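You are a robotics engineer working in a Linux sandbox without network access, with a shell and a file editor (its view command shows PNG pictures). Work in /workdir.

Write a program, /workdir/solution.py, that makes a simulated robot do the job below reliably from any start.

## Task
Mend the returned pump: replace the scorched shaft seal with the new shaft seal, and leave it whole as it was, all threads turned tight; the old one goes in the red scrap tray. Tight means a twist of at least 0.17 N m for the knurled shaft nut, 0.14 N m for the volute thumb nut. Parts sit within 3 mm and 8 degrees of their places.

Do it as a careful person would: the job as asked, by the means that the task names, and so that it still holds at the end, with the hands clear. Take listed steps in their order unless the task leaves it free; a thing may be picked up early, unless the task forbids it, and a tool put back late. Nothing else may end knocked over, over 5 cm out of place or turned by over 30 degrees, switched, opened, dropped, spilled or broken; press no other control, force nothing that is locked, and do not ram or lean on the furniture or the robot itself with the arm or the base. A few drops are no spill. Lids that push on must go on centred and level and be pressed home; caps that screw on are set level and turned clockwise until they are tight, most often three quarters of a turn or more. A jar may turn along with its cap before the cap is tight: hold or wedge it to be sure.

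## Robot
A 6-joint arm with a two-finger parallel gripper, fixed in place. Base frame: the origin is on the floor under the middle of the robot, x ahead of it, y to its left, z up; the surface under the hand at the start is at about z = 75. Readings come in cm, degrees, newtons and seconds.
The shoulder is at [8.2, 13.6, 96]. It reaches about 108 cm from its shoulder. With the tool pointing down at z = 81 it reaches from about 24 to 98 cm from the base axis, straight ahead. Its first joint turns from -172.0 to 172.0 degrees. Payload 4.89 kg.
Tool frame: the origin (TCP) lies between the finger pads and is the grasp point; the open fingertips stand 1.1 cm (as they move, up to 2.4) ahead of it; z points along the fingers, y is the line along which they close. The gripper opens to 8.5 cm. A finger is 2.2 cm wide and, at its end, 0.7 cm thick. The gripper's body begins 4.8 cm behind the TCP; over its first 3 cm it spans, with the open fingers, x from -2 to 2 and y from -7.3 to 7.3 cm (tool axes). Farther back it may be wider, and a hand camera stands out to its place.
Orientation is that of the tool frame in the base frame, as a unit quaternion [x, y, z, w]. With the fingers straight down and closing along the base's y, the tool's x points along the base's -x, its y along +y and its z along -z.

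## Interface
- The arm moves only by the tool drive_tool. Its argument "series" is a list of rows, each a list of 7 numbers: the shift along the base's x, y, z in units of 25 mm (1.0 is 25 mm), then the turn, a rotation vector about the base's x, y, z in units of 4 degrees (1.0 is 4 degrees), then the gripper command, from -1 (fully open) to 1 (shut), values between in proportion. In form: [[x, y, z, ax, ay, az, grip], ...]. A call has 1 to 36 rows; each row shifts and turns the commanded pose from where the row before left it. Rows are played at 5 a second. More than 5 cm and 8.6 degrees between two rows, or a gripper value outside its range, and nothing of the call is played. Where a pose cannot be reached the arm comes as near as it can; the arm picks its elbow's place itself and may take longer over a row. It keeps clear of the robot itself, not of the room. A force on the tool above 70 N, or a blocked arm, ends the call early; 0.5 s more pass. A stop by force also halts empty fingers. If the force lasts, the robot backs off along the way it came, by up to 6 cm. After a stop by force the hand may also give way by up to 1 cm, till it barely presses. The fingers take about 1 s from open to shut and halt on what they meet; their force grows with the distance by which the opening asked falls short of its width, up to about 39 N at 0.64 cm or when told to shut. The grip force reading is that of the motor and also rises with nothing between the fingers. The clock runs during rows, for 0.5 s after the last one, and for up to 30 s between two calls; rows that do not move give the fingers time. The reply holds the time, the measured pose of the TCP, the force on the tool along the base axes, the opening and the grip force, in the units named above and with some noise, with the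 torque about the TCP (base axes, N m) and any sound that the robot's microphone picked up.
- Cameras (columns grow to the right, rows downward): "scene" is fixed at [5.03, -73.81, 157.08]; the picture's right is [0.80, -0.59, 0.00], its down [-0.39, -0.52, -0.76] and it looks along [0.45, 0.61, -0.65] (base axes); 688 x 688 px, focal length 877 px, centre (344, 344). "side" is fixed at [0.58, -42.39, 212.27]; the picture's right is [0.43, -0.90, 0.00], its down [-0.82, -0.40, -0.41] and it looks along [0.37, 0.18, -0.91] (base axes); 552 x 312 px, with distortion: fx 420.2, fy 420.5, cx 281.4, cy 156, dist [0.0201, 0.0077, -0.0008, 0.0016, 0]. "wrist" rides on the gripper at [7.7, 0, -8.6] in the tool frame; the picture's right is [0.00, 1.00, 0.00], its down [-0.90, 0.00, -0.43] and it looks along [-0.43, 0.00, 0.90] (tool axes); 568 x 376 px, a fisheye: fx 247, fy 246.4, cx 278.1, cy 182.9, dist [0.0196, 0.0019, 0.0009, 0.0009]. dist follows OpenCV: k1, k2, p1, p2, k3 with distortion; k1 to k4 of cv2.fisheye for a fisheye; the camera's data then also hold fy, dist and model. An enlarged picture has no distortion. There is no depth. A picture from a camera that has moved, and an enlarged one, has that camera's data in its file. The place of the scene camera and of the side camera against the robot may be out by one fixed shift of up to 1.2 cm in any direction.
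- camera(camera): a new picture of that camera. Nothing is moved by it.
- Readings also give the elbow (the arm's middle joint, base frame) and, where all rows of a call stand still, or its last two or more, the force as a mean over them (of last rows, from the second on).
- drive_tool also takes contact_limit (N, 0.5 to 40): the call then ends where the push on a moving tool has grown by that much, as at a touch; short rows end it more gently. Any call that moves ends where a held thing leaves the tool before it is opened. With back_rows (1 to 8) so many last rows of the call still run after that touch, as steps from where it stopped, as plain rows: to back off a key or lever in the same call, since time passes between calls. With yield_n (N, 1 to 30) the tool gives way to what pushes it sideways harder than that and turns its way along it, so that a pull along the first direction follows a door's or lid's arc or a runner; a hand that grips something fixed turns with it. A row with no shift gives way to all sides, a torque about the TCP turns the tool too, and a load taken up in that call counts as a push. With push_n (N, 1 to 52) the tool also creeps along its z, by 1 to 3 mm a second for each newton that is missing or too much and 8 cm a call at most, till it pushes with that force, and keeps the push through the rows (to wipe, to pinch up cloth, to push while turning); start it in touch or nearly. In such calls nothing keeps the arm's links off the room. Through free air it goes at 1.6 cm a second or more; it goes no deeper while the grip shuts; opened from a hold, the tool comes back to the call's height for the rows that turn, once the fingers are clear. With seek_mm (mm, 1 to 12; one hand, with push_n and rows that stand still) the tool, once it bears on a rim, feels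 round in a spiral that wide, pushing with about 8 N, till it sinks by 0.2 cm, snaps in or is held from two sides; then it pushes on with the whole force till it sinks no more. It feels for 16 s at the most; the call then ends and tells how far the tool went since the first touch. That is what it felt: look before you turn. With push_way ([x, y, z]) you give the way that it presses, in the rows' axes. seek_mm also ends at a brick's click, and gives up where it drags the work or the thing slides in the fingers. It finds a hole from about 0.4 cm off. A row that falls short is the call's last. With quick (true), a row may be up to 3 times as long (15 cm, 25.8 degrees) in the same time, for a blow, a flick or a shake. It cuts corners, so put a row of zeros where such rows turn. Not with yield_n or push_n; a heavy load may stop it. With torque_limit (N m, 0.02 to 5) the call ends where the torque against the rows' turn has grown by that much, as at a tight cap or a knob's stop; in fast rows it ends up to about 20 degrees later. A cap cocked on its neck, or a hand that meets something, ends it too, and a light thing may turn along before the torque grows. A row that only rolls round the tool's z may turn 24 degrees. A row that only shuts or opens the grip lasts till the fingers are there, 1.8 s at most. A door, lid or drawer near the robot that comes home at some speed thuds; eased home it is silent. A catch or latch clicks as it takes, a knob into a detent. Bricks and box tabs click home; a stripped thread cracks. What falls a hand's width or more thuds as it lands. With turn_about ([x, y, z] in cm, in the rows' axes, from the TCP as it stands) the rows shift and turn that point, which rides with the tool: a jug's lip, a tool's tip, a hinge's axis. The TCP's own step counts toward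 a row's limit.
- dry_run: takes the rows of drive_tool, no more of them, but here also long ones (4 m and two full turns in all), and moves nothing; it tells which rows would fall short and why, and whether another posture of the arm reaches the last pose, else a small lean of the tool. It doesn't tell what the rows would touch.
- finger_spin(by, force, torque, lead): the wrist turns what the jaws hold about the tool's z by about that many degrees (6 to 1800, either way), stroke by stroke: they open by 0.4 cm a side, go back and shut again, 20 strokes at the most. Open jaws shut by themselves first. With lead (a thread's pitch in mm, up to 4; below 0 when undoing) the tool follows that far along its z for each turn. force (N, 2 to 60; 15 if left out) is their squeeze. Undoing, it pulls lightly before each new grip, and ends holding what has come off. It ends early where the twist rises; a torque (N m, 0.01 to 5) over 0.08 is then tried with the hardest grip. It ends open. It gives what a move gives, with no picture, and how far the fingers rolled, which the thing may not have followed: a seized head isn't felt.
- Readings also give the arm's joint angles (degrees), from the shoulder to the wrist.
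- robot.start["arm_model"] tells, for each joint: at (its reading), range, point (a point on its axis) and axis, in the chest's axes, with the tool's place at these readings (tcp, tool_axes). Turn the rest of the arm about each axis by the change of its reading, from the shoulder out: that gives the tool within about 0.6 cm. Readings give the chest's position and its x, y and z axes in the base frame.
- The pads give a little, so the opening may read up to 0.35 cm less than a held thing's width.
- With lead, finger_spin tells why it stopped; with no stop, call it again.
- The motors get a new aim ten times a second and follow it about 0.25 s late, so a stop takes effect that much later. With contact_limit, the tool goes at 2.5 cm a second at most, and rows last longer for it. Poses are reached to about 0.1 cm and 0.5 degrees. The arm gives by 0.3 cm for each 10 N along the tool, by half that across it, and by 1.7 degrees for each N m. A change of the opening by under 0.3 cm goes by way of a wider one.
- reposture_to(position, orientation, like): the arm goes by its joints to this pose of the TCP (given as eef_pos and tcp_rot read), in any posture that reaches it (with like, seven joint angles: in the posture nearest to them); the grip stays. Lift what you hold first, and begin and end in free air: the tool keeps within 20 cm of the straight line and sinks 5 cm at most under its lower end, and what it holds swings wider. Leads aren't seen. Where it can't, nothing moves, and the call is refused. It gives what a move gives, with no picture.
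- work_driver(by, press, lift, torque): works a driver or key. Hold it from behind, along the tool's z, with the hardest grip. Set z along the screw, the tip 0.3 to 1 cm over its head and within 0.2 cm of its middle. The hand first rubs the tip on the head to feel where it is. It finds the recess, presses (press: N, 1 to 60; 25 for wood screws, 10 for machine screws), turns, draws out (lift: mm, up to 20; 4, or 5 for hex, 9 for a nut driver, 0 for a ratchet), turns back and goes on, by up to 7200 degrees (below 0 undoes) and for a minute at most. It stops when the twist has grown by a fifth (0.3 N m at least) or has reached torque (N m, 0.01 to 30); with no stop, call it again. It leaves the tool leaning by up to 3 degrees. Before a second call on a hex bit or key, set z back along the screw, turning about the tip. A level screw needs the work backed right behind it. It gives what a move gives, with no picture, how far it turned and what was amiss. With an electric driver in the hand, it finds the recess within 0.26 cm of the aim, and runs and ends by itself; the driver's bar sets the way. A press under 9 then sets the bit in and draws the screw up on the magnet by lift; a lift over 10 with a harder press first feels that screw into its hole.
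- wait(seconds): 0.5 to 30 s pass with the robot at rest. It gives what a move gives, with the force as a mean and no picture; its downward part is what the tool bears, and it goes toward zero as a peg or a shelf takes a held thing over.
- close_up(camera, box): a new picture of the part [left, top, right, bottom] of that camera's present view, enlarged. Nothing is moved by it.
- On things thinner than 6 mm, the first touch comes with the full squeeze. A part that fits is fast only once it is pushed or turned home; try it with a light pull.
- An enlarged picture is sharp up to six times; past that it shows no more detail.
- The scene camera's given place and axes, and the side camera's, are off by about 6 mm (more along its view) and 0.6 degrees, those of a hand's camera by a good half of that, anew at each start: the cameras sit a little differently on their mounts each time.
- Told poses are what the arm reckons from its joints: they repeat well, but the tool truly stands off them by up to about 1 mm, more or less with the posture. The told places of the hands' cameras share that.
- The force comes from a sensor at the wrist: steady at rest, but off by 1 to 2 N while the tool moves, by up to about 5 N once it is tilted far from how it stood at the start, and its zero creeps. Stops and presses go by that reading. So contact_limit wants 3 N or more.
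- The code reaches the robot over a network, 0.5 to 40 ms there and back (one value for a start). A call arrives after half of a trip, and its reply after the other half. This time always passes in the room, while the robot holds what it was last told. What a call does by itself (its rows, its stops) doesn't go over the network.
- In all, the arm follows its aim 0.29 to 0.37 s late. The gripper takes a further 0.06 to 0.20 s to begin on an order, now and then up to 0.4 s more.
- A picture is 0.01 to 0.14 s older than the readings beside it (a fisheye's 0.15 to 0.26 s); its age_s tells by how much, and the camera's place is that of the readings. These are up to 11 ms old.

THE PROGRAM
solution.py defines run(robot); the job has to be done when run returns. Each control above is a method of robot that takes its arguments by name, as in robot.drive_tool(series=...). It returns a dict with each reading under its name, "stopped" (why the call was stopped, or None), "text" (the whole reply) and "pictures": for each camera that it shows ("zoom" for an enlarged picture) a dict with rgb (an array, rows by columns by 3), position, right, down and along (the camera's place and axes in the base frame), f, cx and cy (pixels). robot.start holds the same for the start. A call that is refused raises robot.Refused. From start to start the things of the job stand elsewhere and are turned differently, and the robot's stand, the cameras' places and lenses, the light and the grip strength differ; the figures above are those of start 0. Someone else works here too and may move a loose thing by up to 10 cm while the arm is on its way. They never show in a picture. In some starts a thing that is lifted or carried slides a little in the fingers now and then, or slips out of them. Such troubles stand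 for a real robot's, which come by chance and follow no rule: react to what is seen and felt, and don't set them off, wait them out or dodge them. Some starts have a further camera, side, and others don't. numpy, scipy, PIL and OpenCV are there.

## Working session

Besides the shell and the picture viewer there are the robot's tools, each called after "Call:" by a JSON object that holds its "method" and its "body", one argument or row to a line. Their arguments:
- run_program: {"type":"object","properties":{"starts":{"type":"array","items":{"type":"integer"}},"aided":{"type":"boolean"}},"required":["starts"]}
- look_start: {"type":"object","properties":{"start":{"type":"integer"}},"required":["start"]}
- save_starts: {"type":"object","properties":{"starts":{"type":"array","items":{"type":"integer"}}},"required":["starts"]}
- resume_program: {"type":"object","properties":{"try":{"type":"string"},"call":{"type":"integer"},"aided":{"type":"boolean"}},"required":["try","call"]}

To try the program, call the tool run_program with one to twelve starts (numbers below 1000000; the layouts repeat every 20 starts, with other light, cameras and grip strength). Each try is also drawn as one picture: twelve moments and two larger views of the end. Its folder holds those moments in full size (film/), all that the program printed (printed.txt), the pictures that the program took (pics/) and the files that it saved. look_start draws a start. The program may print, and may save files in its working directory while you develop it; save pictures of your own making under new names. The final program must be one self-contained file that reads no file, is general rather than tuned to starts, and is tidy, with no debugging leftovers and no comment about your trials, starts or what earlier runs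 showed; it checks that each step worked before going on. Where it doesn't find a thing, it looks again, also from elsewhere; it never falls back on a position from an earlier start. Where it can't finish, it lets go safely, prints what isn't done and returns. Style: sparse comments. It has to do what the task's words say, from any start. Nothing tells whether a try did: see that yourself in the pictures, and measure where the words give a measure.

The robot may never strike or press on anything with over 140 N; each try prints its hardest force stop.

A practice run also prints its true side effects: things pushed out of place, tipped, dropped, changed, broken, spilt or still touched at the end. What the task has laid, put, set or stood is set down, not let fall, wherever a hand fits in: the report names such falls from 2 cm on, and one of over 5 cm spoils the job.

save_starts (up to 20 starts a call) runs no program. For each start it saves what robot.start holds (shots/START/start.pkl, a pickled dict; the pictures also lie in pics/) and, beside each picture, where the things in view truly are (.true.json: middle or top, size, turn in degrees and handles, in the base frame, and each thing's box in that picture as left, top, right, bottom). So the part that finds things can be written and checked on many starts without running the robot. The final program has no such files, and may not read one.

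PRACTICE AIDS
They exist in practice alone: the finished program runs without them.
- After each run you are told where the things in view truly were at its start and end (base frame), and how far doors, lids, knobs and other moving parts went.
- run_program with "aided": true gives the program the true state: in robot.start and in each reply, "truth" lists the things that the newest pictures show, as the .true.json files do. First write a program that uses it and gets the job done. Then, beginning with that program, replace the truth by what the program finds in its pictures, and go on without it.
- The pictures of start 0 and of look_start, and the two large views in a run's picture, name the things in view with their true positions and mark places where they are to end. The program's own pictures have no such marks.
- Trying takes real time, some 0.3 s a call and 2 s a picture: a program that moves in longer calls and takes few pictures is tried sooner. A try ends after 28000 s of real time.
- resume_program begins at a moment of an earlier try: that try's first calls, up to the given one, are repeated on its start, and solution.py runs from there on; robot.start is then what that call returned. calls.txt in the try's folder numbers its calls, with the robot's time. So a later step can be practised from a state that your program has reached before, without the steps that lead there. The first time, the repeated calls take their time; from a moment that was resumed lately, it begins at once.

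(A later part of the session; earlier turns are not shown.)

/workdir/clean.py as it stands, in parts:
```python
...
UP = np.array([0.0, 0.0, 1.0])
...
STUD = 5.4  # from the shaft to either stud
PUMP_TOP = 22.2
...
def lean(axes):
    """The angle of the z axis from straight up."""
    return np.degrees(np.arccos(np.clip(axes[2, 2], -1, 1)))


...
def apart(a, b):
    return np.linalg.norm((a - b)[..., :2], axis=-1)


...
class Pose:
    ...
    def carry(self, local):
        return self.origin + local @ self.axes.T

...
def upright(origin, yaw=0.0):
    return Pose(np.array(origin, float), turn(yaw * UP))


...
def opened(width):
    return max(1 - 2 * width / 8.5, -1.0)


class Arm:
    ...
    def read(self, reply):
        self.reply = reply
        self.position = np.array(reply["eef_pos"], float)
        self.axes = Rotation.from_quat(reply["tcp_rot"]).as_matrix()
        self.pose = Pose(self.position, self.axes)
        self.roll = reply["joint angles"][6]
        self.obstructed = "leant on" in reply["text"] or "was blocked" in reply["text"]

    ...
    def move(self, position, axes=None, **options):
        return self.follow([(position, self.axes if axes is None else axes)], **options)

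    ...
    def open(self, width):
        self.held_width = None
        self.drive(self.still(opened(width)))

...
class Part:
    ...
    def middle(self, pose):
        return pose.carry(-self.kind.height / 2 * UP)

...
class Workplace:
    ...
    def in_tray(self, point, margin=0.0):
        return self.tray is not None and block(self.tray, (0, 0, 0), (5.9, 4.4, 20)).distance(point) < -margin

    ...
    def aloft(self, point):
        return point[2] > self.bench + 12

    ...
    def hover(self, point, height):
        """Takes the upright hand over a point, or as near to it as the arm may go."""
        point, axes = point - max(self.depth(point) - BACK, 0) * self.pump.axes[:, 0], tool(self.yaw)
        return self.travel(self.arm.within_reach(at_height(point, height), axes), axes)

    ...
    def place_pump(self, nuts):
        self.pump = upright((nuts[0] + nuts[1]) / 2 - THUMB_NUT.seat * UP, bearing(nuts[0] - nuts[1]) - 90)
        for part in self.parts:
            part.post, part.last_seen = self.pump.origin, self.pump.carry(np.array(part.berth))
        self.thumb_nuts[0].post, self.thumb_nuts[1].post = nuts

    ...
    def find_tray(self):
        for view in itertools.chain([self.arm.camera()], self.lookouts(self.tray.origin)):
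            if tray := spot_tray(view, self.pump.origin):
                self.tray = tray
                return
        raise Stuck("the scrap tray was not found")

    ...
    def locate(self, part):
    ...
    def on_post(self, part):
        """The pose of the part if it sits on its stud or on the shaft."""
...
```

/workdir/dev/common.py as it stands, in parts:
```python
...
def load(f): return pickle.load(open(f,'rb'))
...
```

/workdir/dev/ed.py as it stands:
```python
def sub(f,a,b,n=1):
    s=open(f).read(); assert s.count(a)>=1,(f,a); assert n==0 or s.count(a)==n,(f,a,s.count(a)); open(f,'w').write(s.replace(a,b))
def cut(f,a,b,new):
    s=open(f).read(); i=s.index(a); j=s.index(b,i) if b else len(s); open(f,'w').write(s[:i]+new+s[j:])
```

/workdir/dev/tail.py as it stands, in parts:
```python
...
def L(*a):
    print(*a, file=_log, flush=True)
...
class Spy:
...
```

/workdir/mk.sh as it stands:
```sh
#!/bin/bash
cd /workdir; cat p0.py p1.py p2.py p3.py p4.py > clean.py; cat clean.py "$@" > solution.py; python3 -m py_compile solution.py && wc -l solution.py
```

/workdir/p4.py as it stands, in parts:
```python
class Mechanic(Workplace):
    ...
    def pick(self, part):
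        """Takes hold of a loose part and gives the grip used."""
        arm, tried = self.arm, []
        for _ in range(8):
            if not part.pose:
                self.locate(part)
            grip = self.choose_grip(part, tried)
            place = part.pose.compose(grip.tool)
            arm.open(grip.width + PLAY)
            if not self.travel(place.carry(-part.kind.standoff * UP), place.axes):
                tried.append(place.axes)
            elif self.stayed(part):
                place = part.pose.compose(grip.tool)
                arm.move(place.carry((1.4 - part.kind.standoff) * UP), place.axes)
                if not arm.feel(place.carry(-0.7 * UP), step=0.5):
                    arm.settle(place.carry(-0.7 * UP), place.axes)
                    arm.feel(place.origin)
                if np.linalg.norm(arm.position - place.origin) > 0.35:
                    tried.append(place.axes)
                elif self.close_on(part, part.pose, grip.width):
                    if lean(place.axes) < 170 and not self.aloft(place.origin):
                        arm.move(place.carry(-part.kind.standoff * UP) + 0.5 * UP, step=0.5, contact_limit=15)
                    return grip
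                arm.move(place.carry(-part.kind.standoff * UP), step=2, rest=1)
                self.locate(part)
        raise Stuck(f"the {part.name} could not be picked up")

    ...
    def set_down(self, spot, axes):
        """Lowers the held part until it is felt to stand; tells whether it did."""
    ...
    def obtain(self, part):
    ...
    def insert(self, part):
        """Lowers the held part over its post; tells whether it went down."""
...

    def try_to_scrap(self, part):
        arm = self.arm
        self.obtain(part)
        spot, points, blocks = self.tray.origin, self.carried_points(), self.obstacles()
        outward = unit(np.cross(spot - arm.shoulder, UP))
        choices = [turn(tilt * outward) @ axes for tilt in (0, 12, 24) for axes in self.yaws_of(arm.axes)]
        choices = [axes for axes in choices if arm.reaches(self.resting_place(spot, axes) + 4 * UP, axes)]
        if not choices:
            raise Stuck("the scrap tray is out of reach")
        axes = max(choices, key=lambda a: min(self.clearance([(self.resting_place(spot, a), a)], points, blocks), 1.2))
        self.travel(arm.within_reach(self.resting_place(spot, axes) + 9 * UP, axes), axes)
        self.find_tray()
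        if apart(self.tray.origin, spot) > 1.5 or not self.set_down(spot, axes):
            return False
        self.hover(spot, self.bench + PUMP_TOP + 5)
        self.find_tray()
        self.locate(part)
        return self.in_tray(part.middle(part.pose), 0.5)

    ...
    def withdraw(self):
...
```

```bash
cd /workdir && python3 - <<'E'
import sys; sys.path.insert(0,'dev')
from ed import *
sub('p4.py','''                    if lean(place.axes) < 170 and not self.aloft(place.origin):
                        arm.move(place.carry(-part.kind.standoff * UP) + 0.5 * UP, step=0.5, contact_limit=15)
''','''                    if lean(place.axes) < 170:
                        rise = part.kind.standoff if self.aloft(place.origin) else 0.5
                        arm.move(place.carry(-part.kind.standoff * UP) + rise * UP, step=0.5, contact_limit=15)
''')
sub('p4.py','''    def try_to_scrap(self, part):
        arm = self.arm
        self.obtain(part)
''','''    def scrapped(self, part):
        self.locate(part)
        return self.in_tray(part.middle(part.pose), 0.5)

    def try_to_scrap(self, part):
        arm = self.arm
        if not (self.held or part.fitted or self.on_post(part)) and self.scrapped(part):
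            return True
        self.obtain(part)
''')
sub('p4.py','''        self.find_tray()
        self.locate(part)
        return self.in_tray(part.middle(part.pose), 0.5)
''','''        self.find_tray()
        return self.scrapped(part)
''')
E
grep -n "def try_to_scrap" -B6 -A24 p4.py
grep "measure_pump\|survey\|close_on \[volute" runs/032_start189/log.txt | sed 's/  */ /g' | cut -c1-220; grep "^c198\|^c199" runs/032_start189/moves.txt | cut -c1-200
```

```text
296-        return part.pose is not None
297-
298-    def scrapped(self, part):
299-        self.locate(part)
300-        return self.in_tray(part.middle(part.pose), 0.5)
301-
302:    def try_to_scrap(self, part):
303-        arm = self.arm
304-        if not (self.held or part.fitted or self.on_post(part)) and self.scrapped(part):
305-            return True
306-        self.obtain(part)
307-        spot, points, blocks = self.tray.origin, self.carried_points(), self.obstacles()
308-        outward = unit(np.cross(spot - arm.shoulder, UP))
309-        choices = [turn(tilt * outward) @ axes for tilt in (0, 12, 24) for axes in self.yaws_of(arm.axes)]
310-        choices = [axes for axes in choices if arm.reaches(self.resting_place(spot, axes) + 4 * UP, axes)]
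311-        if not choices:
312-            raise Stuck("the scrap tray is out of reach")
313-        axes = max(choices, key=lambda a: min(self.clearance([(self.resting_place(spot, a), a)], points, blocks), 1.2))
314-        self.travel(arm.within_reach(self.resting_place(spot, axes) + 9 * UP, axes), axes)
315-        self.find_tray()
316-        if apart(self.tray.origin, spot) > 1.5 or not self.set_down(spot, axes):
317-            return False
318-        self.hover(spot, self.bench + PUMP_TOP + 5)
319-        self.find_tray()
320-        return self.scrapped(part)
321-
322-    def try_to_fit(self, part):
323-        self.obtain(part)
324-        if not self.insert(part):
325-            self.park()
326-            return False
 [32 c24 p13] measure_pump [] -> True [ 0.08 0.16 -0.14 -0.14 0.03 0.19] P([ 16.99 -63.68 74.99] z=[0. 0. 1.] yaw=-45.0 fit=0.00)
[39 c29 p15] survey [] -> None P([ 7.74 -84.13 74.99] z=[0. 0. 1.] yaw=45.0 fit=0.00) P([ 38.62 -64.43 74.99] z=[0. 0. 1.] yaw=-43.3 fit=0.00)
 [294 c172 p33] close_on [volute P([ 16.99 -63.68 97.19] z=[0. 0. 1.] yaw=-45.0 fit=0.00) 4.4] -> True 
 [448 c206 p44] close_on [volute P([ 24.37 -58.07 94.99] z=[0.76 0.43 0.48] yaw=-82.8 fit=0.58) 4.4] -> True 
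c198 t=437.9 n=22 {} p=[31.25, -54.21, 99.38] q7=16.2 F=[-0.2, -0.7, -1.0] Tz=-0.14 w=5.65 []
c199 t=438.8 n=1 {} p=[30.19, -54.79, 98.7] q7=14.0 F=[-0.1, -0.8, -1.0] Tz=-0.16 w=5.65 []
```

```bash
cd /workdir && python3 - <<'E'
import sys; sys.path.insert(0,'dev')
from ed import *
sub('p4.py','''    def scrapped(self, part):
        self.locate(part)
''','''    def scrapped(self, part):
        self.hover(self.tray.origin, self.bench + PUMP_TOP + 5)
        self.find_tray()
        self.locate(part)
''')
sub('p4.py','''        if apart(self.tray.origin, spot) > 1.5 or not self.set_down(spot, axes):
            return False
        self.hover(spot, self.bench + PUMP_TOP + 5)
        self.find_tray()
        return self.scrapped(part)
''','''        return apart(self.tray.origin, spot) < 1.5 and self.set_down(spot, axes) and self.scrapped(part)
''')
E
cat > dev/mkresume.py <<'E'
import pickle,numpy as np,sys,re
run,body=sys.argv[1],sys.argv[2]
s=pickle.load(open(f'/workdir/shots/{run.split("start")[1]}/start.pkl','rb'))
w={k:(np.asarray(v).tolist() if not isinstance(v,str) else v) for k,v in s['pictures']['wrist'].items() if k!='rgb'}
first={k:s[k] for k in ('arm_model','chest position','eef_pos','tcp_rot','joint angles')}; first['text']=''
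l=[l for l in open(f'/workdir/runs/{run}/log.txt') if 'measure_pump' in l][-1]
corr,org=[[float(x) for x in g.split()] for g in re.search(r'True \[(.*?)\] P\(\[(.*?)\]',l).groups()]; yaw=float(re.search(r'yaw=(\S+)',l)[1])
open('/workdir/dev/resume.py','w').write(f'''

def run(robot):
    try:
        spy = Spy(robot); now = robot.start
        spy.start = dict({first!r}, pictures=dict(wrist=dict({w!r}, rgb=np.zeros({s['pictures']['wrist']['rgb'].shape}, np.uint8))))
        m = Mechanic(spy); arm = m.arm; arm.read(now); arm.grip = opened(now['grip_width'])
        arm.correction = np.array({corr})
        p = upright({org}, {yaw})
        m.place_pump([p.carry(np.array([0, side * STUD, 21.7])) for side in (1, -1)])
        {body}
        m.withdraw()
    except Exception:
        L(traceback.format_exc()); print(traceback.format_exc()[-600:])
''')
E
```

```text
(no output)
```

Call:
{"method": "save_starts", "body": {
  "starts": [189,183]
}}

```text
shots/189: start.pkl, pics/000_scene.true.json, pics/000_wrist.true.json, pics/000_side.true.json
shots/183: start.pkl, pics/000_scene.true.json, pics/000_wrist.true.json, pics/000_side.true.json
```

```bash
cd /workdir && python3 dev/mkresume.py 032_start189 "m.thumb_nuts[0].fitted = m.thumb_nuts[1].fitted = m.volute.fitted = False; m.volute.last_seen = arm.position; m.survey(); m.persist(m.try_to_remove, m.volute); print('parked', m.volute.pose.origin)" && ./mk.sh dev/tail.py dev/resume.py
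```

```text
1672 solution.py
```

Call:
{"method": "resume_program", "body": {
  "try": "032_start189",
  "call": 183,
  "aided": true
}}

```text
start 189: the program ran to its end; ended at 547 s after 46 calls; force stops 0; side effects: none; picture: runs/034_start189/film.png
truly, at the start (base frame, cm): new shaft seal middle [33.5, -56.8, 75.9], turned 22.0 degrees; pump volute middle [16.1, -62.8, 94.1], turned -135.0 degrees; knurled shaft nut middle [17.0, -63.6, 95.4], turned -135.0 degrees; volute thumb nut middle [20.8, -59.8, 95.8], turned -135.0 degrees; volute thumb nut middle [13.1, -67.5, 95.8], turned -135.0 degrees; red scrap tray top [7.8, -84.1, 75.4], turned -135.0 degrees; leaflet middle [45.3, -70.8, 88.3], turned -133.0 degrees
truly, at the end (base frame, cm): new shaft seal middle [33.5, -56.8, 75.9], turned 22.0 degrees; open impeller middle [17.0, -63.6, 93.7], turned -135.0 degrees; pump volute middle [34.5, -38.9, 78.1], turned -135.0 degrees; knurled shaft nut middle [17.0, -63.6, 95.4], turned -135.0 degrees; volute thumb nut middle [43.9, -31.2, 75.8], turned -106.0 degrees; volute thumb nut middle [49.5, -36.9, 75.8], turned -27.0 degrees; red scrap tray top [7.8, -84.1, 75.4], turned -135.0 degrees; leaflet middle [45.3, -70.8, 88.3], turned -133.0 degrees
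parked [ 35.36 -39.71  81.19]
```

```bash
cd /workdir && sed 's/  */ /g' runs/034_start189/log.txt | cut -c1-160 | tail -14; tail -14 runs/034_start189/moves.txt | cut -c1-200; python3 dev/mkresume.py 032_start183 "[setattr(p, 'fitted', False) for p in m.parts]; m.old_seal.last_seen = arm.position; m.survey(); m.persist(m.try_to_scrap, m.old_seal); print('scrapped', m.old_seal.pose.origin)" && ./mk.sh dev/tail.py dev/resume.py; sed -n 392,396p runs/032_start183/calls.txt
```

```text
 [403 c19 p11] examine [volute [ 42.04 -32.16 74.99] 3.8710000000000004] -> None 
 [403 c20 p12] examine [volute [ 47.44 -37.56 74.99] 3.8710000000000004] -> None 
 [476 c26 p15] locate [volute] -> None 
 [476 c26 p15] choose_grip [volute []] -> G(gain2 w4.4 ang0 o[-0. -0. 0.5] relR(0,0)) 
 [513 c28 p15] stayed [volute] -> True 
 [523 c36 p16] look_in_hand [] -> None P([0.07 0.14 0.52] z=[ 0.01 -0.01 -1. ] yaw=-150.0 fit=0.60) TRUE d=[ 0.99 0.44 -0.03] tilt=61
 [523 c36 p16] close_on [volute P([ 24.41 -58.01 95.03] z=[0.76 0.43 0.49] yaw=-83.1 fit=0.60) 4.4] -> True 
 [530 c37 p16] pick [volute] -> G(gain2 w4.4 ang0 o[-0. -0. 0.5] relR(0,0)) 
 [530 c37 p16] fetch [volute] -> None 
 [530 c37 p16] free_spot [None []] -> [[ 35.37 -39.64 74.99] R(165,0)] 
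 [534 c39 p17] look_in_hand [] -> None P([0.1 0.04 0.49] z=[ 0.04 0.03 -1. ] yaw=-149.9 fit=0.45) TRUE d=[1.03 0.61 0.03] tilt=1
 [542 c44 p18] examine [volute [ 35.31 -39.69 74.99] 1.5] -> P([ 35.36 -39.71 81.19] z=[0. 0. 1.] yaw=-45.0 fit=0.51) 
 [542 c44 p18] set_down [[ 35.37 -39.64 74.99] R(165,0)] -> True 
[542 c44 p18] try_to_remove [volute] -> True 
c30 t=516.7 n=13 {'contact_limit': 5} p=[25.3, -57.54, 95.57] q7=2.9 F=[-0.3, -0.6, -0.5] Tz=-0.12 w=5.65 []
c31 t=517.6 n=1 {} p=[25.29, -57.46, 95.65] q7=3.1 F=[-0.2, -0.7, -1.2] Tz=-0.14 w=5.65 []
c32 t=518.4 n=1 {} p=[25.3, -57.55, 95.63] q7=2.9 F=[0.1, -0.7, -1.1] Tz=-0.16 w=5.65 []
c33 t=519.3 n=1 {} p=[25.31, -57.46, 95.66] q7=3.0 F=[-0.4, -0.9, -1.2] Tz=-0.16 w=5.65 []
c34 t=520.6 n=3 {'contact_limit': 5} p=[24.79, -57.76, 95.18] q7=1.9 F=[-0.4, -0.3, -0.9] Tz=-0.11 w=5.65 []
c35 t=522.7 n=2 {} p=[24.77, -57.87, 95.41] q7=3.1 F=[-2.9, -0.2, 3.5] Tz=-0.21 w=4.35 []
c37 t=529.5 n=30 {'contact_limit': 15} p=[31.44, -54.26, 107.78] q7=17.4 F=[-0.7, -0.7, -2.0] Tz=-0.14 w=4.35 []
c38 t=534.4 n=20 {} p=[35.35, -39.8, 83.31] q7=-54.4 F=[-0.1, -0.3, -0.6] Tz=0.01 w=4.35 []
c40 t=538.1 n=10 {'contact_limit': 4} p=[35.32, -39.64, 81.76] q7=-54.4 F=[-0.4, 0.2, 0.8] Tz=0.0 w=4.35 ['stopped in row 9: the force on the tool changed by as much as was asked; the commanded pose n
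c41 t=539.3 n=8 {'contact_limit': 3} p=[35.32, -39.64, 81.76] q7=-54.4 F=[-0.5, 0.3, 0.5] Tz=0.01 w=4.35 ['stopped in row 3: the force on the tool changed by as much as was asked; the commanded pose n
c42 t=540.5 n=1 {} p=[35.32, -39.64, 81.76] q7=-54.4 F=[0.0, 0.2, 0.4] Tz=0.01 w=5.67 []
c43 t=542.4 n=6 {} p=[35.31, -39.65, 90.28] q7=-54.4 F=[0.2, 0.0, -0.4] Tz=0.0 w=5.67 []
c45 t=545.2 n=1 {} p=[35.31, -39.64, 90.26] q7=-54.4 F=[0.1, 0.0, -0.4] Tz=-0.01 w=5.67 []
c46 t=547.1 n=6 {} p=[35.29, -39.63, 110.97] q7=-54.4 F=[-0.7, 0.3, 0.3] Tz=0.0 w=5.67 []
1672 solution.py
392 778.0 s drive_tool
393 779.5 s drive_tool
394 781.0 s drive_tool
395 783.5 s wait
396 784.5 s drive_tool
```

Call:
{"method": "resume_program", "body": {
  "try": "032_start183",
  "call": 395,
  "aided": true
}}

```text
start 183: the program ran to its end; ended at 808 s after 17 calls; force stops 0; side effects: sr seal old was dropped, not set down; scorched shaft seal was let fall 18 cm into its place; picture: runs/035_start183/film.png
truly, at the start (base frame, cm): new shaft seal middle [26.6, -43.2, 75.9], turned -17.0 degrees; pump volute middle [19.7, -52.2, 94.1], turned -135.0 degrees; volute thumb nut middle [24.3, -49.2, 95.8], turned -135.0 degrees; volute thumb nut middle [16.7, -56.9, 95.8], turned -135.0 degrees; red scrap tray top [11.3, -73.5, 75.4], turned -135.0 degrees; red scrap tray middle [11.3, -73.5, 76.7], turned -135.0 degrees
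truly, at the end (base frame, cm): new shaft seal middle [26.6, -43.2, 75.9], turned -17.0 degrees; open impeller middle [36.0, -43.1, 75.9], turned -124.0 degrees; pump volute middle [38.1, -28.1, 78.1], turned -135.0 degrees; knurled shaft nut middle [26.2, -36.0, 75.8], turned -123.0 degrees; volute thumb nut middle [47.4, -20.4, 75.8], turned -94.0 degrees; volute thumb nut middle [53.0, -26.2, 75.8], turned -102.0 degrees; scorched shaft seal middle [13.1, -69.3, 76.3], turned -134.0 degrees; red scrap tray top [11.3, -73.5, 75.4], turned -135.0 degrees; red scrap tray middle [11.3, -73.5, 76.7], turned -135.0 degrees
scrapped [ 13.19 -69.28  77.26]
```

```bash
cd /workdir && ./mk.sh && awk 'length > 120 {print FNR": "length}' solution.py; grep -c "dev harness\|Spy\|Butter" solution.py; mkdir -p bak3 && cp p?.py solution.py bak3/ && md5sum solution.py && diff bak2/solution.py solution.py
```

```text
1580 solution.py
0
80378c67c9de33495a9ff1d9eca95262  solution.py
19a20,21
> BACK = 21  # how far behind the pump the wrist may go
> LINK_RADII = np.array([5.5, 5.5, 5.5, 6, 6.7, 6.9, 5.5, 5.5, 5.5])
579a582
>         self.obstructed = "leant on" in reply["text"] or "was blocked" in reply["text"]
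609c612
<         """Points along the middle of the wrist and the forearm."""
---
>         """The middles of the balls of LINK_RADII that enclose the wrist and the forearm."""
611c614,615
<         wrist = [middle + a * back + b * side for a, b in ((-3, 0), (3, 0), (10, -3), (10, 5), (10, self.sidestep))]
---
>         wrist = [middle + a * back + b * side
>                  for a, b in ((-3, 0), (3, 0), (10, -3), (10, 4), (10, 10), (10, self.sidestep))]
633c637
<             if self.reply["stopped"]:
---
>             if self.reply["stopped"] or self.obstructed:
672c676
<             if apart(self.position, position) < 0.05:
---
>             if apart(self.position, position) < 0.05 or self.obstructed:
680c684
<             if "blocked" in self.reply["stopped"]:
---
>             if self.obstructed:
907a912,914
>     def depth(self, point):
>         return (point - self.pump.origin) @ self.pump.axes[:, 0]
> 
910,912c917,918
<         tip, wrist = (np.array([position, position - self.arm.neck * axes[:, 2]]) - self.pump.origin) @ self.pump.axes
<         return (self.arm.reaches(position, axes) and wrist[0] < max(10, tip[0] + 3)
<                 and self.arm.links(position, axes)[:, 2].min() > self.bench + 9)
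---
>         return (self.arm.reaches(position, axes) and self.arm.links(position, axes)[:, 2].min() > self.bench + 9
>                 and self.depth(position - self.arm.neck * axes[:, 2]) < (BACK if self.leaflet else BACK / 2))
916,917c922,923
<         links = np.vstack([self.arm.links(*pose) for pose in poses])
<         return min(min(b.distance(hand).min(), 2 * (b.distance(links).min() - 5.5)) for b in blocks)
---
>         links = np.array([self.arm.links(*pose) for pose in poses])
>         return min(min(b.distance(hand).min(), 2 * (b.distance(links) - LINK_RADII).min()) for b in blocks)
957,958c963,964
<         """Takes the upright hand over a point, or as near to it as the arm reaches."""
<         axes = tool(self.yaw)
---
>         """Takes the upright hand over a point, or as near to it as the arm may go."""
>         point, axes = point - max(self.depth(point) - BACK, 0) * self.pump.axes[:, 0], tool(self.yaw)
1260,1261c1266,1268
<                     if lean(place.axes) < 170 and not self.aloft(place.origin):
<                         arm.move(place.carry(-part.kind.standoff * UP) + 0.5 * UP, step=0.5, contact_limit=15)
---
>                     if lean(place.axes) < 170:
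>                         rise = part.kind.standoff if self.aloft(place.origin) else 0.5
>                         arm.move(place.carry(-part.kind.standoff * UP) + rise * UP, step=0.5, contact_limit=15)
1476a1484,1489
>     def scrapped(self, part):
>         self.hover(self.tray.origin, self.bench + PUMP_TOP + 5)
>         self.find_tray()
>         self.locate(part)
>         return self.in_tray(part.middle(part.pose), 0.5)
> 
1478a1492,1493
>         if not (self.held or part.fitted or self.on_post(part)) and self.scrapped(part):
>             return True
1489,1494c1504
<         if apart(self.tray.origin, spot) > 1.5 or not self.set_down(spot, axes):
<             return False
<         self.hover(spot, self.bench + PUMP_TOP + 5)
<         self.find_tray()
<         self.locate(part)
<         return self.in_tray(part.middle(part.pose), 0.5)
---
>         return apart(self.tray.origin, spot) < 1.5 and self.set_down(spot, axes) and self.scrapped(part)
```

Call:
{"method": "run_program", "body": {
  "starts": [503,505,506,508,509,512,514,516,517,518,519,500]
}}

```text
start 503: the program ran to its end; ended at 1510 s after 883 calls; force stops 0; side effects: none; picture: runs/036_start503/film.png
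truly, at the start (base frame, cm): new shaft seal middle [26.6, -43.2, 75.9], turned -17.0 degrees; pump volute middle [19.7, -52.2, 94.1], turned -135.0 degrees; knurled shaft nut middle [20.5, -53.0, 95.4], turned -135.0 degrees; volute thumb nut middle [24.3, -49.2, 95.8], turned -135.0 degrees; volute thumb nut middle [16.7, -56.9, 95.8], turned -135.0 degrees; red scrap tray top [11.3, -73.5, 75.4], turned -135.0 degrees; red scrap tray middle [11.3, -73.5, 76.7], turned -135.0 degrees
truly, at the end (base frame, cm): new shaft seal middle [20.5, -53.0, 91.9], turned 131.0 degrees; pump volute middle [19.7, -52.2, 94.1], turned -136.0 degrees; knurled shaft nut middle [20.5, -53.0, 95.4], turned -148.0 degrees; volute thumb nut middle [24.3, -49.2, 95.8], turned 139.0 degrees; volute thumb nut middle [16.7, -56.9, 95.8], turned -127.0 degrees; scorched shaft seal middle [11.1, -73.5, 76.3], turned -135.0 degrees; red scrap tray top [11.3, -73.5, 75.4], turned -135.0 degrees; red scrap tray middle [11.3, -73.5, 76.7], turned -135.0 degrees; leaflet middle [52.1, -59.3, 88.3], turned -133.0 degrees
Done: the pump has its new seal and all three nuts are tight.

start 505: the program ran to its end; ended at 1217 s after 721 calls; force stops 0; side effects: none; picture: runs/036_start505/film.png
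truly, at the start (base frame, cm): new shaft seal middle [27.4, -42.9, 75.9], turned 175.0 degrees; pump volute middle [19.7, -52.2, 94.1], turned -135.0 degrees; volute thumb nut middle [24.3, -49.2, 95.8], turned -135.0 degrees; volute thumb nut middle [16.7, -56.9, 95.8], turned -135.0 degrees; red scrap tray top [11.3, -73.5, 75.4], turned -135.0 degrees; red scrap tray middle [11.3, -73.5, 76.7], turned -135.0 degrees
truly, at the end (base frame, cm): new shaft seal middle [20.5, -53.0, 91.9], turned -172.0 degrees; pump volute middle [19.7, -52.2, 94.1], turned -135.0 degrees; volute thumb nut middle [24.3, -49.2, 95.8], turned -149.0 degrees; volute thumb nut middle [16.7, -56.9, 95.8], turned -126.0 degrees; scorched shaft seal middle [11.1, -73.5, 76.3], turned -139.0 degrees; red scrap tray top [11.3, -73.5, 75.4], turned -135.0 degrees; red scrap tray middle [11.3, -73.5, 76.7], turned -135.0 degrees; leaflet middle [52.2, -55.0, 88.3], turned -139.0 degrees
Done: the pump has its new seal and all three nuts are tight.

start 506: the program ran to its end; ended at 1186 s after 716 calls; force stops 0; side effects: none; picture: runs/036_start506/film.png
truly, at the start (base frame, cm): new shaft seal middle [33.6, -40.0, 75.9], turned -139.0 degrees; pump volute middle [19.7, -52.2, 94.1], turned -135.0 degrees; volute thumb nut middle [24.3, -49.2, 95.8], turned -135.0 degrees; volute thumb nut middle [16.7, -56.9, 95.8], turned -135.0 degrees; red scrap tray top [11.3, -73.5, 75.4], turned -135.0 degrees
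truly, at the end (base frame, cm): new shaft seal middle [20.5, -53.0, 91.9], turned -141.0 degrees; pump volute middle [19.7, -52.2, 94.1], turned -135.0 degrees; volute thumb nut middle [24.3, -49.2, 95.8], turned -142.0 degrees; volute thumb nut middle [16.7, -56.9, 95.8], turned -130.0 degrees; scorched shaft seal middle [11.2, -73.4, 76.3], turned -135.0 degrees; red scrap tray top [11.3, -73.5, 75.4], turned -135.0 degrees; red scrap tray middle [11.3, -73.5, 76.7], turned -135.0 degrees; leaflet middle [46.3, -51.9, 88.3], turned -130.0 degrees
Done: the pump has its new seal and all three nuts are tight.

start 508: the program ran to its end; ended at 1161 s after 690 calls; force stops 0; side effects: none; picture: runs/036_start508/film.png
truly, at the start (base frame, cm): new shaft seal middle [17.3, -42.4, 75.9], turned -141.0 degrees; pump volute middle [23.2, -55.8, 94.1], turned -135.0 degrees; volute thumb nut middle [27.9, -52.8, 95.8], turned -135.0 degrees; volute thumb nut middle [20.2, -60.4, 95.8], turned -135.0 degrees; red scrap tray top [14.8, -77.1, 75.4], turned -135.0 degrees
truly, at the end (base frame, cm): new shaft seal middle [24.0, -56.5, 91.9], turned -142.0 degrees; pump volute middle [23.2, -55.7, 94.1], turned -135.0 degrees; volute thumb nut middle [27.9, -52.8, 95.8], turned -153.0 degrees; volute thumb nut middle [20.2, -60.4, 95.8], turned -131.0 degrees; scorched shaft seal middle [14.7, -77.1, 76.3], turned -135.0 degrees; red scrap tray top [14.8, -77.1, 75.4], turned -135.0 degrees; red scrap tray middle [14.8, -77.1, 76.7], turned -135.0 degrees; leaflet middle [48.8, -63.8, 88.3], turned -138.0 degrees
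Done: the pump has its new seal and all three nuts are tight.

start 509: the program ran to its end; ended at 1168 s after 721 calls; force stops 0; side effects: none; picture: runs/036_start509/film.png
truly, at the start (base frame, cm): new shaft seal middle [33.5, -56.8, 75.9], turned 22.0 degrees; pump volute middle [16.1, -62.8, 94.1], turned -135.0 degrees; knurled shaft nut middle [17.0, -63.6, 95.4], turned -135.0 degrees; volute thumb nut middle [20.8, -59.8, 95.8], turned -135.0 degrees; volute thumb nut middle [13.1, -67.5, 95.8], turned -135.0 degrees; red scrap tray top [7.8, -84.1, 75.4], turned -135.0 degrees; red scrap tray middle [7.8, -84.1, 76.7], turned -135.0 degrees
truly, at the end (base frame, cm): new shaft seal middle [16.9, -63.7, 91.9], turned 21.0 degrees; pump volute middle [16.2, -62.9, 94.1], turned -135.0 degrees; knurled shaft nut middle [17.0, -63.6, 95.4], turned -132.0 degrees; volute thumb nut middle [20.8, -59.8, 95.8], turned -137.0 degrees; volute thumb nut middle [13.1, -67.5, 95.8], turned -125.0 degrees; scorched shaft seal middle [7.5, -84.0, 76.3], turned -135.0 degrees; red scrap tray top [7.8, -84.1, 75.4], turned -135.0 degrees; red scrap tray middle [7.8, -84.1, 76.7], turned -135.0 degrees; leaflet middle [45.3, -70.8, 88.3], turned -133.0 degrees
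Done: the pump has its new seal and all three nuts are tight.

start 512: the program ran to its end; ended at 1270 s after 743 calls; force stops 0; side effects: none; picture: runs/036_start512/film.png
truly, at the start (base frame, cm): new shaft seal middle [34.5, -81.9, 75.9], turned 75.0 degrees; pump volute middle [26.7, -66.4, 94.1], turned -135.0 degrees; volute thumb nut middle [31.4, -63.4, 95.8], turned -135.0 degrees; volute thumb nut middle [23.7, -71.0, 95.8], turned -135.0 degrees; red scrap tray top [18.4, -87.7, 75.4], turned -135.0 degrees
truly, at the end (base frame, cm): new shaft seal middle [27.5, -67.1, 91.9], turned 73.0 degrees; pump volute middle [26.8, -66.4, 94.1], turned -135.0 degrees; volute thumb nut middle [31.4, -63.4, 95.8], turned -151.0 degrees; volute thumb nut middle [23.7, -71.0, 95.8], turned -135.0 degrees; scorched shaft seal middle [18.2, -87.6, 76.3], turned -135.0 degrees; red scrap tray top [18.4, -87.7, 75.4], turned -135.0 degrees; red scrap tray middle [18.4, -87.7, 76.7], turned -135.0 degrees
Done: the pump has its new seal and all three nuts are tight.

start 514: the program ran to its end; ended at 1297 s after 782 calls; force stops 0; side effects: none; picture: runs/036_start514/film.png
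truly, at the start (base frame, cm): new shaft seal middle [42.1, -46.1, 75.9], turned -179.0 degrees; pump volute middle [26.8, -45.2, 94.1], turned -135.0 degrees; volute thumb nut middle [31.4, -42.2, 95.8], turned -135.0 degrees; volute thumb nut middle [23.7, -49.8, 95.8], turned -135.0 degrees; red scrap tray top [18.4, -66.5, 75.4], turned -135.0 degrees
truly, at the end (base frame, cm): new shaft seal middle [27.5, -45.9, 91.9], turned 171.0 degrees; pump volute middle [26.8, -45.1, 94.1], turned -135.0 degrees; volute thumb nut middle [31.4, -42.2, 95.8], turned -157.0 degrees; volute thumb nut middle [23.7, -49.8, 95.8], turned -136.0 degrees; scorched shaft seal middle [18.2, -66.4, 76.3], turned -136.0 degrees; red scrap tray top [18.4, -66.5, 75.4], turned -135.0 degrees; red scrap tray middle [18.4, -66.5, 76.7], turned -135.0 degrees
Done: the pump has its new seal and all three nuts are tight.

start 516: the program ran to its end; ended at 1275 s after 722 calls; force stops 0; side effects: none; picture: runs/036_start516/film.png
truly, at the start (base frame, cm): new shaft seal middle [41.3, -39.6, 75.9], turned 89.0 degrees; pump volute middle [23.2, -55.8, 94.1], turned -135.0 degrees; volute thumb nut middle [27.8, -52.8, 95.8], turned -135.0 degrees; volute thumb nut middle [20.2, -60.4, 95.8], turned -135.0 degrees; red scrap tray top [14.8, -77.1, 75.4], turned -135.0 degrees
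truly, at the end (base frame, cm): new shaft seal middle [24.0, -56.6, 91.9], turned 87.0 degrees; pump volute middle [23.2, -55.8, 94.1], turned -135.0 degrees; volute thumb nut middle [27.8, -52.8, 95.8], turned -150.0 degrees; volute thumb nut middle [20.2, -60.4, 95.8], turned -130.0 degrees; scorched shaft seal middle [14.7, -77.3, 76.7], turned 99.0 degrees; red scrap tray top [14.8, -77.1, 75.4], turned -135.0 degrees; red scrap tray middle [14.8, -77.1, 76.7], turned -135.0 degrees; leaflet middle [55.4, -65.3, 88.3], turned -127.0 degrees
Done: the pump has its new seal and all three nuts are tight.

start 517: the program ran to its end; ended at 1192 s after 750 calls; force stops 0; side effects: none; picture: runs/036_start517/film.png
truly, at the start (base frame, cm): new shaft seal middle [34.8, -53.4, 75.9], turned -144.0 degrees; pump volute middle [19.7, -52.2, 94.1], turned -135.0 degrees; volute thumb nut middle [24.3, -49.2, 95.8], turned -135.0 degrees; volute thumb nut middle [16.7, -56.9, 95.8], turned -135.0 degrees; red scrap tray top [11.3, -73.5, 75.4], turned -135.0 degrees
truly, at the end (base frame, cm): new shaft seal middle [20.5, -53.0, 91.9], turned -145.0 degrees; pump volute middle [19.7, -52.2, 94.1], turned -135.0 degrees; volute thumb nut middle [24.3, -49.2, 95.8], turned -70.0 degrees; volute thumb nut middle [16.7, -56.9, 95.8], turned -122.0 degrees; scorched shaft seal middle [11.1, -73.5, 76.3], turned -135.0 degrees; red scrap tray top [11.3, -73.5, 75.4], turned -135.0 degrees; red scrap tray middle [11.3, -73.5, 76.7], turned -135.0 degrees; leaflet middle [46.1, -64.4, 88.3], turned -142.0 degrees
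Done: the pump has its new seal and all three nuts are tight.

start 518: the program ran to its end; ended at 1242 s after 752 calls; force stops 0; side effects: none; picture: runs/036_start518/film.png
truly, at the start (base frame, cm): new shaft seal middle [25.7, -56.0, 75.9], turned -59.0 degrees; pump volute middle [16.1, -62.8, 94.1], turned -135.0 degrees; volute thumb nut middle [20.8, -59.8, 95.8], turned -135.0 degrees; volute thumb nut middle [13.1, -67.5, 95.8], turned -135.0 degrees; red scrap tray top [7.8, -84.1, 75.4], turned -135.0 degrees
truly, at the end (base frame, cm): new shaft seal middle [17.0, -63.6, 91.9], turned -60.0 degrees; pump volute middle [16.2, -62.8, 94.1], turned -135.0 degrees; volute thumb nut middle [20.8, -59.8, 95.8], turned -151.0 degrees; volute thumb nut middle [13.1, -67.5, 95.8], turned -118.0 degrees; scorched shaft seal middle [7.6, -84.1, 76.3], turned -135.0 degrees; red scrap tray top [7.8, -84.1, 75.4], turned -135.0 degrees; red scrap tray middle [7.8, -84.1, 76.7], turned -135.0 degrees; leaflet middle [45.3, -69.9, 88.3], turned -134.0 degrees
Done: the pump has its new seal and all three nuts are tight.

start 519: the program ran to its end; ended at 1113 s after 671 calls; force stops 0; side effects: none; picture: runs/036_start519/film.png
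truly, at the start (base frame, cm): new shaft seal middle [46.3, -45.8, 75.9], turned -42.0 degrees; pump volute middle [33.8, -59.3, 94.1], turned -135.0 degrees; volute thumb nut middle [38.5, -56.3, 95.8], turned -135.0 degrees; volute thumb nut middle [30.8, -63.9, 95.8], turned -135.0 degrees; red scrap tray top [24.2, -70.4, 75.4], turned -22.0 degrees
truly, at the end (base frame, cm): new shaft seal middle [34.6, -60.1, 91.9], turned -43.0 degrees; pump volute middle [33.9, -59.3, 94.1], turned -135.0 degrees; volute thumb nut middle [38.5, -56.3, 95.8], turned -156.0 degrees; volute thumb nut middle [30.8, -63.9, 95.8], turned -144.0 degrees; scorched shaft seal middle [24.2, -70.3, 76.3], turned 180.0 degrees; red scrap tray top [24.2, -70.4, 75.4], turned -22.0 degrees; red scrap tray middle [24.2, -70.4, 76.7], turned -22.0 degrees; leaflet middle [60.8, -70.0, 88.3], turned -140.0 degrees
Done: the pump has its new seal and all three nuts are tight.

start 500: the program ran to its end; ended at 1482 s after 842 calls; force stops 0; side effects: none; picture: runs/036_start500/film.png
truly, at the start (base frame, cm): new shaft seal middle [47.2, -5.1, 75.9], turned -42.0 degrees; pump volute middle [45.9, -23.0, 94.1], turned -90.0 degrees; volute thumb nut middle [47.0, -17.6, 95.8], turned -90.0 degrees; volute thumb nut middle [47.0, -28.4, 95.8], turned -90.0 degrees; red scrap tray top [55.0, -44.0, 75.4], turned -90.0 degrees
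truly, at the end (base frame, cm): new shaft seal middle [47.0, -23.0, 91.9], turned -42.0 degrees; pump volute middle [45.9, -23.0, 94.1], turned -90.0 degrees; volute thumb nut middle [47.0, -17.6, 95.8], turned -102.0 degrees; volute thumb nut middle [47.0, -28.4, 95.8], turned -26.0 degrees; scorched shaft seal middle [55.1, -44.0, 76.7], turned -76.0 degrees; red scrap tray top [55.0, -44.0, 75.4], turned -90.0 degrees; red scrap tray middle [55.0, -44.0, 76.7], turned -90.0 degrees; leaflet middle [71.4, -6.4, 88.3], turned -95.0 degrees
Done: the pump has its new seal and all three nuts are tight.
```

```bash
cd /workdir; md5sum solution.py bak3/solution.py; wc -l solution.py; for s in 503 505 506 508 509 512 514 516 517 518 519 500; do echo "== $s waits: $(grep -c wait runs/036_start$s/calls.txt) calls: $(wc -l < runs/036_start$s/calls.txt)"; cat runs/036_start$s/printed.txt | head -20; done; ls runs/036_start503
```

```text
80378c67c9de33495a9ff1d9eca95262  solution.py
80378c67c9de33495a9ff1d9eca95262  bak3/solution.py
1580 solution.py
== 503 waits: 3 calls: 883
Done: the pump has its new seal and all three nuts are tight.
== 505 waits: 0 calls: 721
Done: the pump has its new seal and all three nuts are tight.
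== 506 waits: 0 calls: 716
Done: the pump has its new seal and all three nuts are tight.
== 508 waits: 0 calls: 690
Done: the pump has its new seal and all three nuts are tight.
== 509 waits: 0 calls: 721
Done: the pump has its new seal and all three nuts are tight.
== 512 waits: 1 calls: 743
Done: the pump has its new seal and all three nuts are tight.
== 514 waits: 2 calls: 782
Done: the pump has its new seal and all three nuts are tight.
== 516 waits: 0 calls: 722
Done: the pump has its new seal and all three nuts are tight.
== 517 waits: 1 calls: 750
Done: the pump has its new seal and all three nuts are tight.
== 518 waits: 1 calls: 752
Done: the pump has its new seal and all three nuts are tight.
== 519 waits: 0 calls: 671
Done: the pump has its new seal and all three nuts are tight.
== 500 waits: 4 calls: 842
Done: the pump has its new seal and all three nuts are tight.
calls.txt
film
film.png
pics
printed.txt
solution.py
```

```bash
cd /workdir; grep -n "wait" solution.py; echo; for s in 503 512 514 517 518 500; do echo "== $s"; grep -n -B3 -A2 wait runs/036_start$s/calls.txt | cut -c1-230; done
```

```text
1536:                self.arm.robot.wait(seconds=2)

== 503
227-227 397.8 s drive_tool
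228-228 399.0 s drive_tool
229-229 400.4 s drive_tool
230:230 402.9 s wait
231-231 403.7 s drive_tool
232-232 407.3 s drive_tool
--
295-295 514.4 s drive_tool
296-296 515.8 s drive_tool
297-297 517.3 s drive_tool
298:298 519.8 s wait
299-299 520.6 s drive_tool
300-300 523.9 s drive_tool
--
622-622 1097.0 s drive_tool
623-623 1098.5 s drive_tool
624-624 1099.9 s drive_tool
625:625 1102.4 s wait
626-626 1103.2 s drive_tool
627-627 1106.5 s drive_tool
== 512
464-464 789.2 s drive_tool
465-465 790.9 s drive_tool
466-466 792.8 s drive_tool
467:467 795.3 s wait
468-468 796.2 s drive_tool
469-469 799.0 s drive_tool
== 514
477-477 807.0 s drive_tool
478-478 808.5 s drive_tool
479-479 809.9 s drive_tool
480:480 812.4 s wait
481-481 813.3 s drive_tool
482-482 816.7 s drive_tool
--
498-498 844.6 s drive_tool
499-499 846.0 s drive_tool
500-500 847.5 s drive_tool
501:501 850.0 s wait
502-502 850.8 s drive_tool
503-503 858.4 s drive_tool
== 517
80-80 132.4 s drive_tool
81-81 133.8 s drive_tool
82-82 135.2 s drive_tool
83:83 137.7 s wait
84-84 138.5 s drive_tool
85-85 142.0 s drive_tool
== 518
342-342 591.8 s drive_tool
343-343 593.3 s drive_tool
344-344 594.8 s drive_tool
345:345 597.3 s wait
346-346 598.1 s drive_tool
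347-347 600.9 s drive_tool
== 500
131-131 231.8 s drive_tool
132-132 233.0 s drive_tool
133-133 234.4 s drive_tool
134:134 236.9 s wait
135-135 237.8 s drive_tool
136-136 240.9 s drive_tool
--
168-168 292.1 s drive_tool
169-169 293.7 s drive_tool
170-170 295.6 s drive_tool
171:171 298.1 s wait
172-172 298.9 s drive_tool
173-173 301.8 s drive_tool
--
312-312 618.7 s drive_tool
313-313 620.2 s drive_tool
314-314 621.6 s drive_tool
315:315 624.1 s wait
316-316 625.0 s drive_tool
317-317 627.9 s drive_tool
--
410-410 804.6 s drive_tool
411-411 806.0 s drive_tool
412-412 807.5 s drive_tool
413:413 810.0 s wait
414-414 810.8 s drive_tool
415-415 813.7 s drive_tool
```

View /workdir/runs/036_start500/film.png

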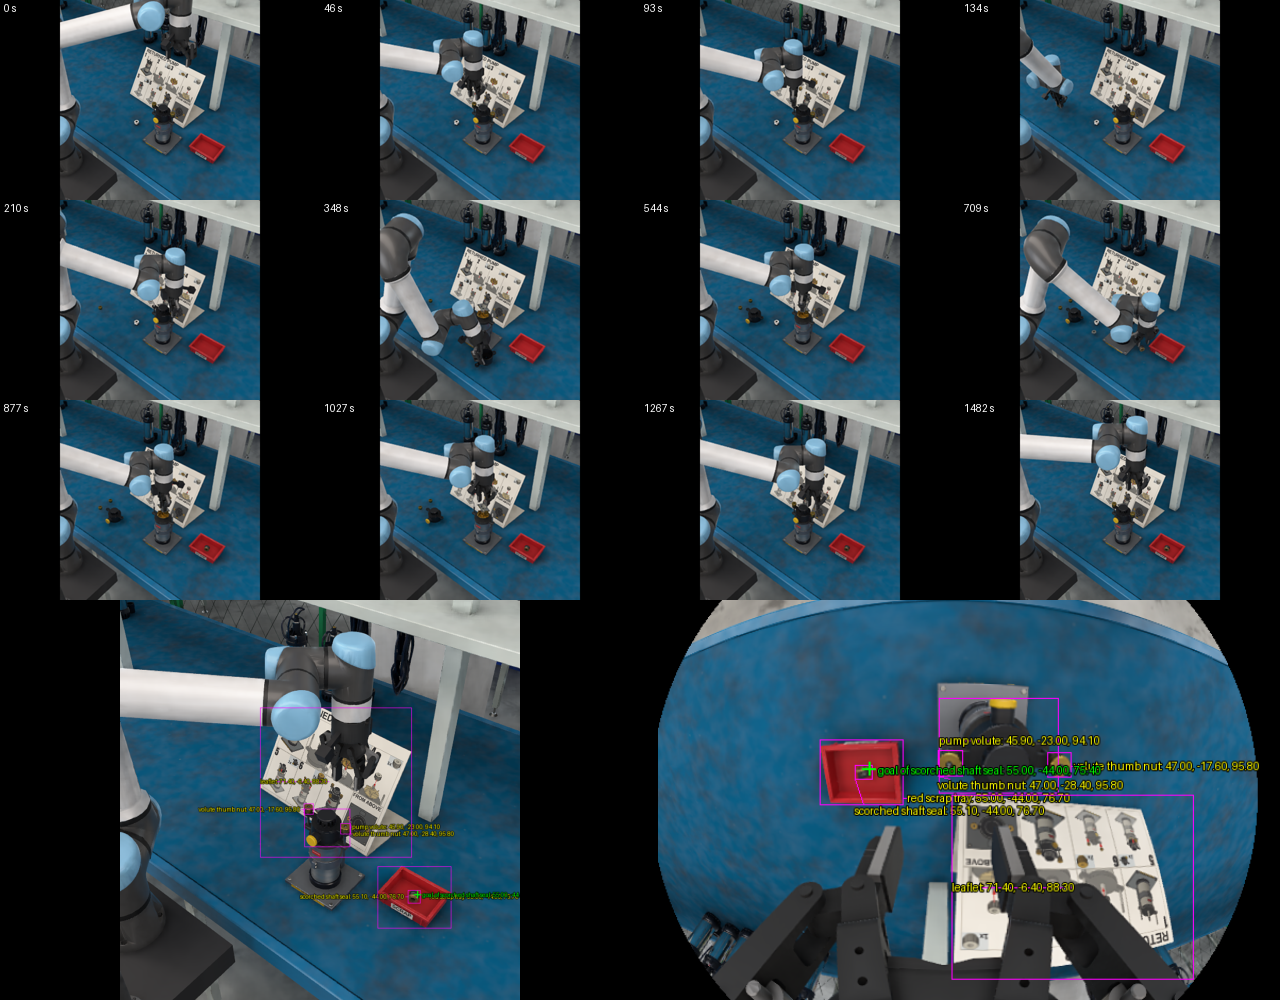

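```bash
cd /workdir; sed -n 1500,1580p solution.py; grep -n "raise Slipped\|raise Lost\|raise Dropped\|^class " solution.py
```

```text
            raise Stuck("the scrap tray is out of reach")
        axes = max(choices, key=lambda a: min(self.clearance([(self.resting_place(spot, a), a)], points, blocks), 1.2))
        self.travel(arm.within_reach(self.resting_place(spot, axes) + 9 * UP, axes), axes)
        self.find_tray()
        return apart(self.tray.origin, spot) < 1.5 and self.set_down(spot, axes) and self.scrapped(part)

    def try_to_fit(self, part):
        self.obtain(part)
        if not self.insert(part):
            self.park()
            return False
        if part.kind.pitch:
            self.run_down(part)
        self.let_go()
        part.fitted = True
        return self.sits(part, 0.45)

    def try_to_tighten(self, *nuts):
        """Works the nuts in turn: one thumb nut tightened alone would cock the volute."""
        streak, needed = 0, 2 * len(nuts) - 1
        for nut in nuts * 8:
            streak = streak + 1 if self.tighten(nut) else 0
            if streak == needed:
                break
        amiss = [nut for nut in nuts if not self.sits(nut, 0.3)]
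        for nut in amiss:
            self.persist(self.try_to_fit, nut)
        return streak == needed and not amiss

    def persist(self, action, *parts):
        for _ in range(8):
            try:
                if action(*parts):
                    return
            except Dropped:
                self.let_go()
                self.arm.robot.wait(seconds=2)
        raise Stuck(f"the {parts[0].name} didn't end as it should")

    def prepare(self):
        self.arm.swing_clear()
        self.find_pump()
        self.survey()
        self.locate(self.new_seal)

    def steps(self):
        def each(wording, action, *parts):
            return [(wording.format(part.name), action, part) for part in parts]

        return [*each("take off the {}", self.try_to_remove, *self.thumb_nuts, self.volute, self.shaft_nut,
                      self.impeller),
                *each("put the {} in the scrap tray", self.try_to_scrap, self.old_seal),
                *each("fit the {}", self.try_to_fit, self.new_seal, self.impeller, self.shaft_nut),
                *each("tighten the {}", self.try_to_tighten, self.shaft_nut),
                *each("fit the {}", self.try_to_fit, self.volute, *self.thumb_nuts),
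                ("tighten the thumb nuts", self.try_to_tighten, *self.thumb_nuts)]

    def withdraw(self):
        arm = self.arm
        if self.held:
            try:
                self.park()
            except (Stuck, Dropped, arm.robot.Refused):
                pass
            self.let_go()
        arm.open(max(arm.reply["grip_width"], 4.5))
        arm.move(at_height(arm.position, max(arm.position[2], BENCH + 36)))


def run(robot):
    mechanic = Mechanic(robot)
    steps = mechanic.steps()
    try:
        mechanic.prepare()
        while steps:
            mechanic.persist(*steps[0][1:])
            steps.pop(0)
        print("Done: the pump has its new seal and all three nuts are tight.")
    except (Stuck, robot.Refused) as reason:
        print(f"Stopped: {reason}. Not done: {'; '.join(step[0] for step in steps)}.")
    mechanic.withdraw()
30:class Tube:
50:class Kind:
96:class Stuck(Exception):
100:class Dropped(Exception):
149:class View:
179:class Plan:
217:class Pose:
560:class Arm:
636:                raise Dropped
714:class Block:
759:class Grip:
821:class Part:
838:class Workplace:
1189:class Mechanic(Workplace):
```

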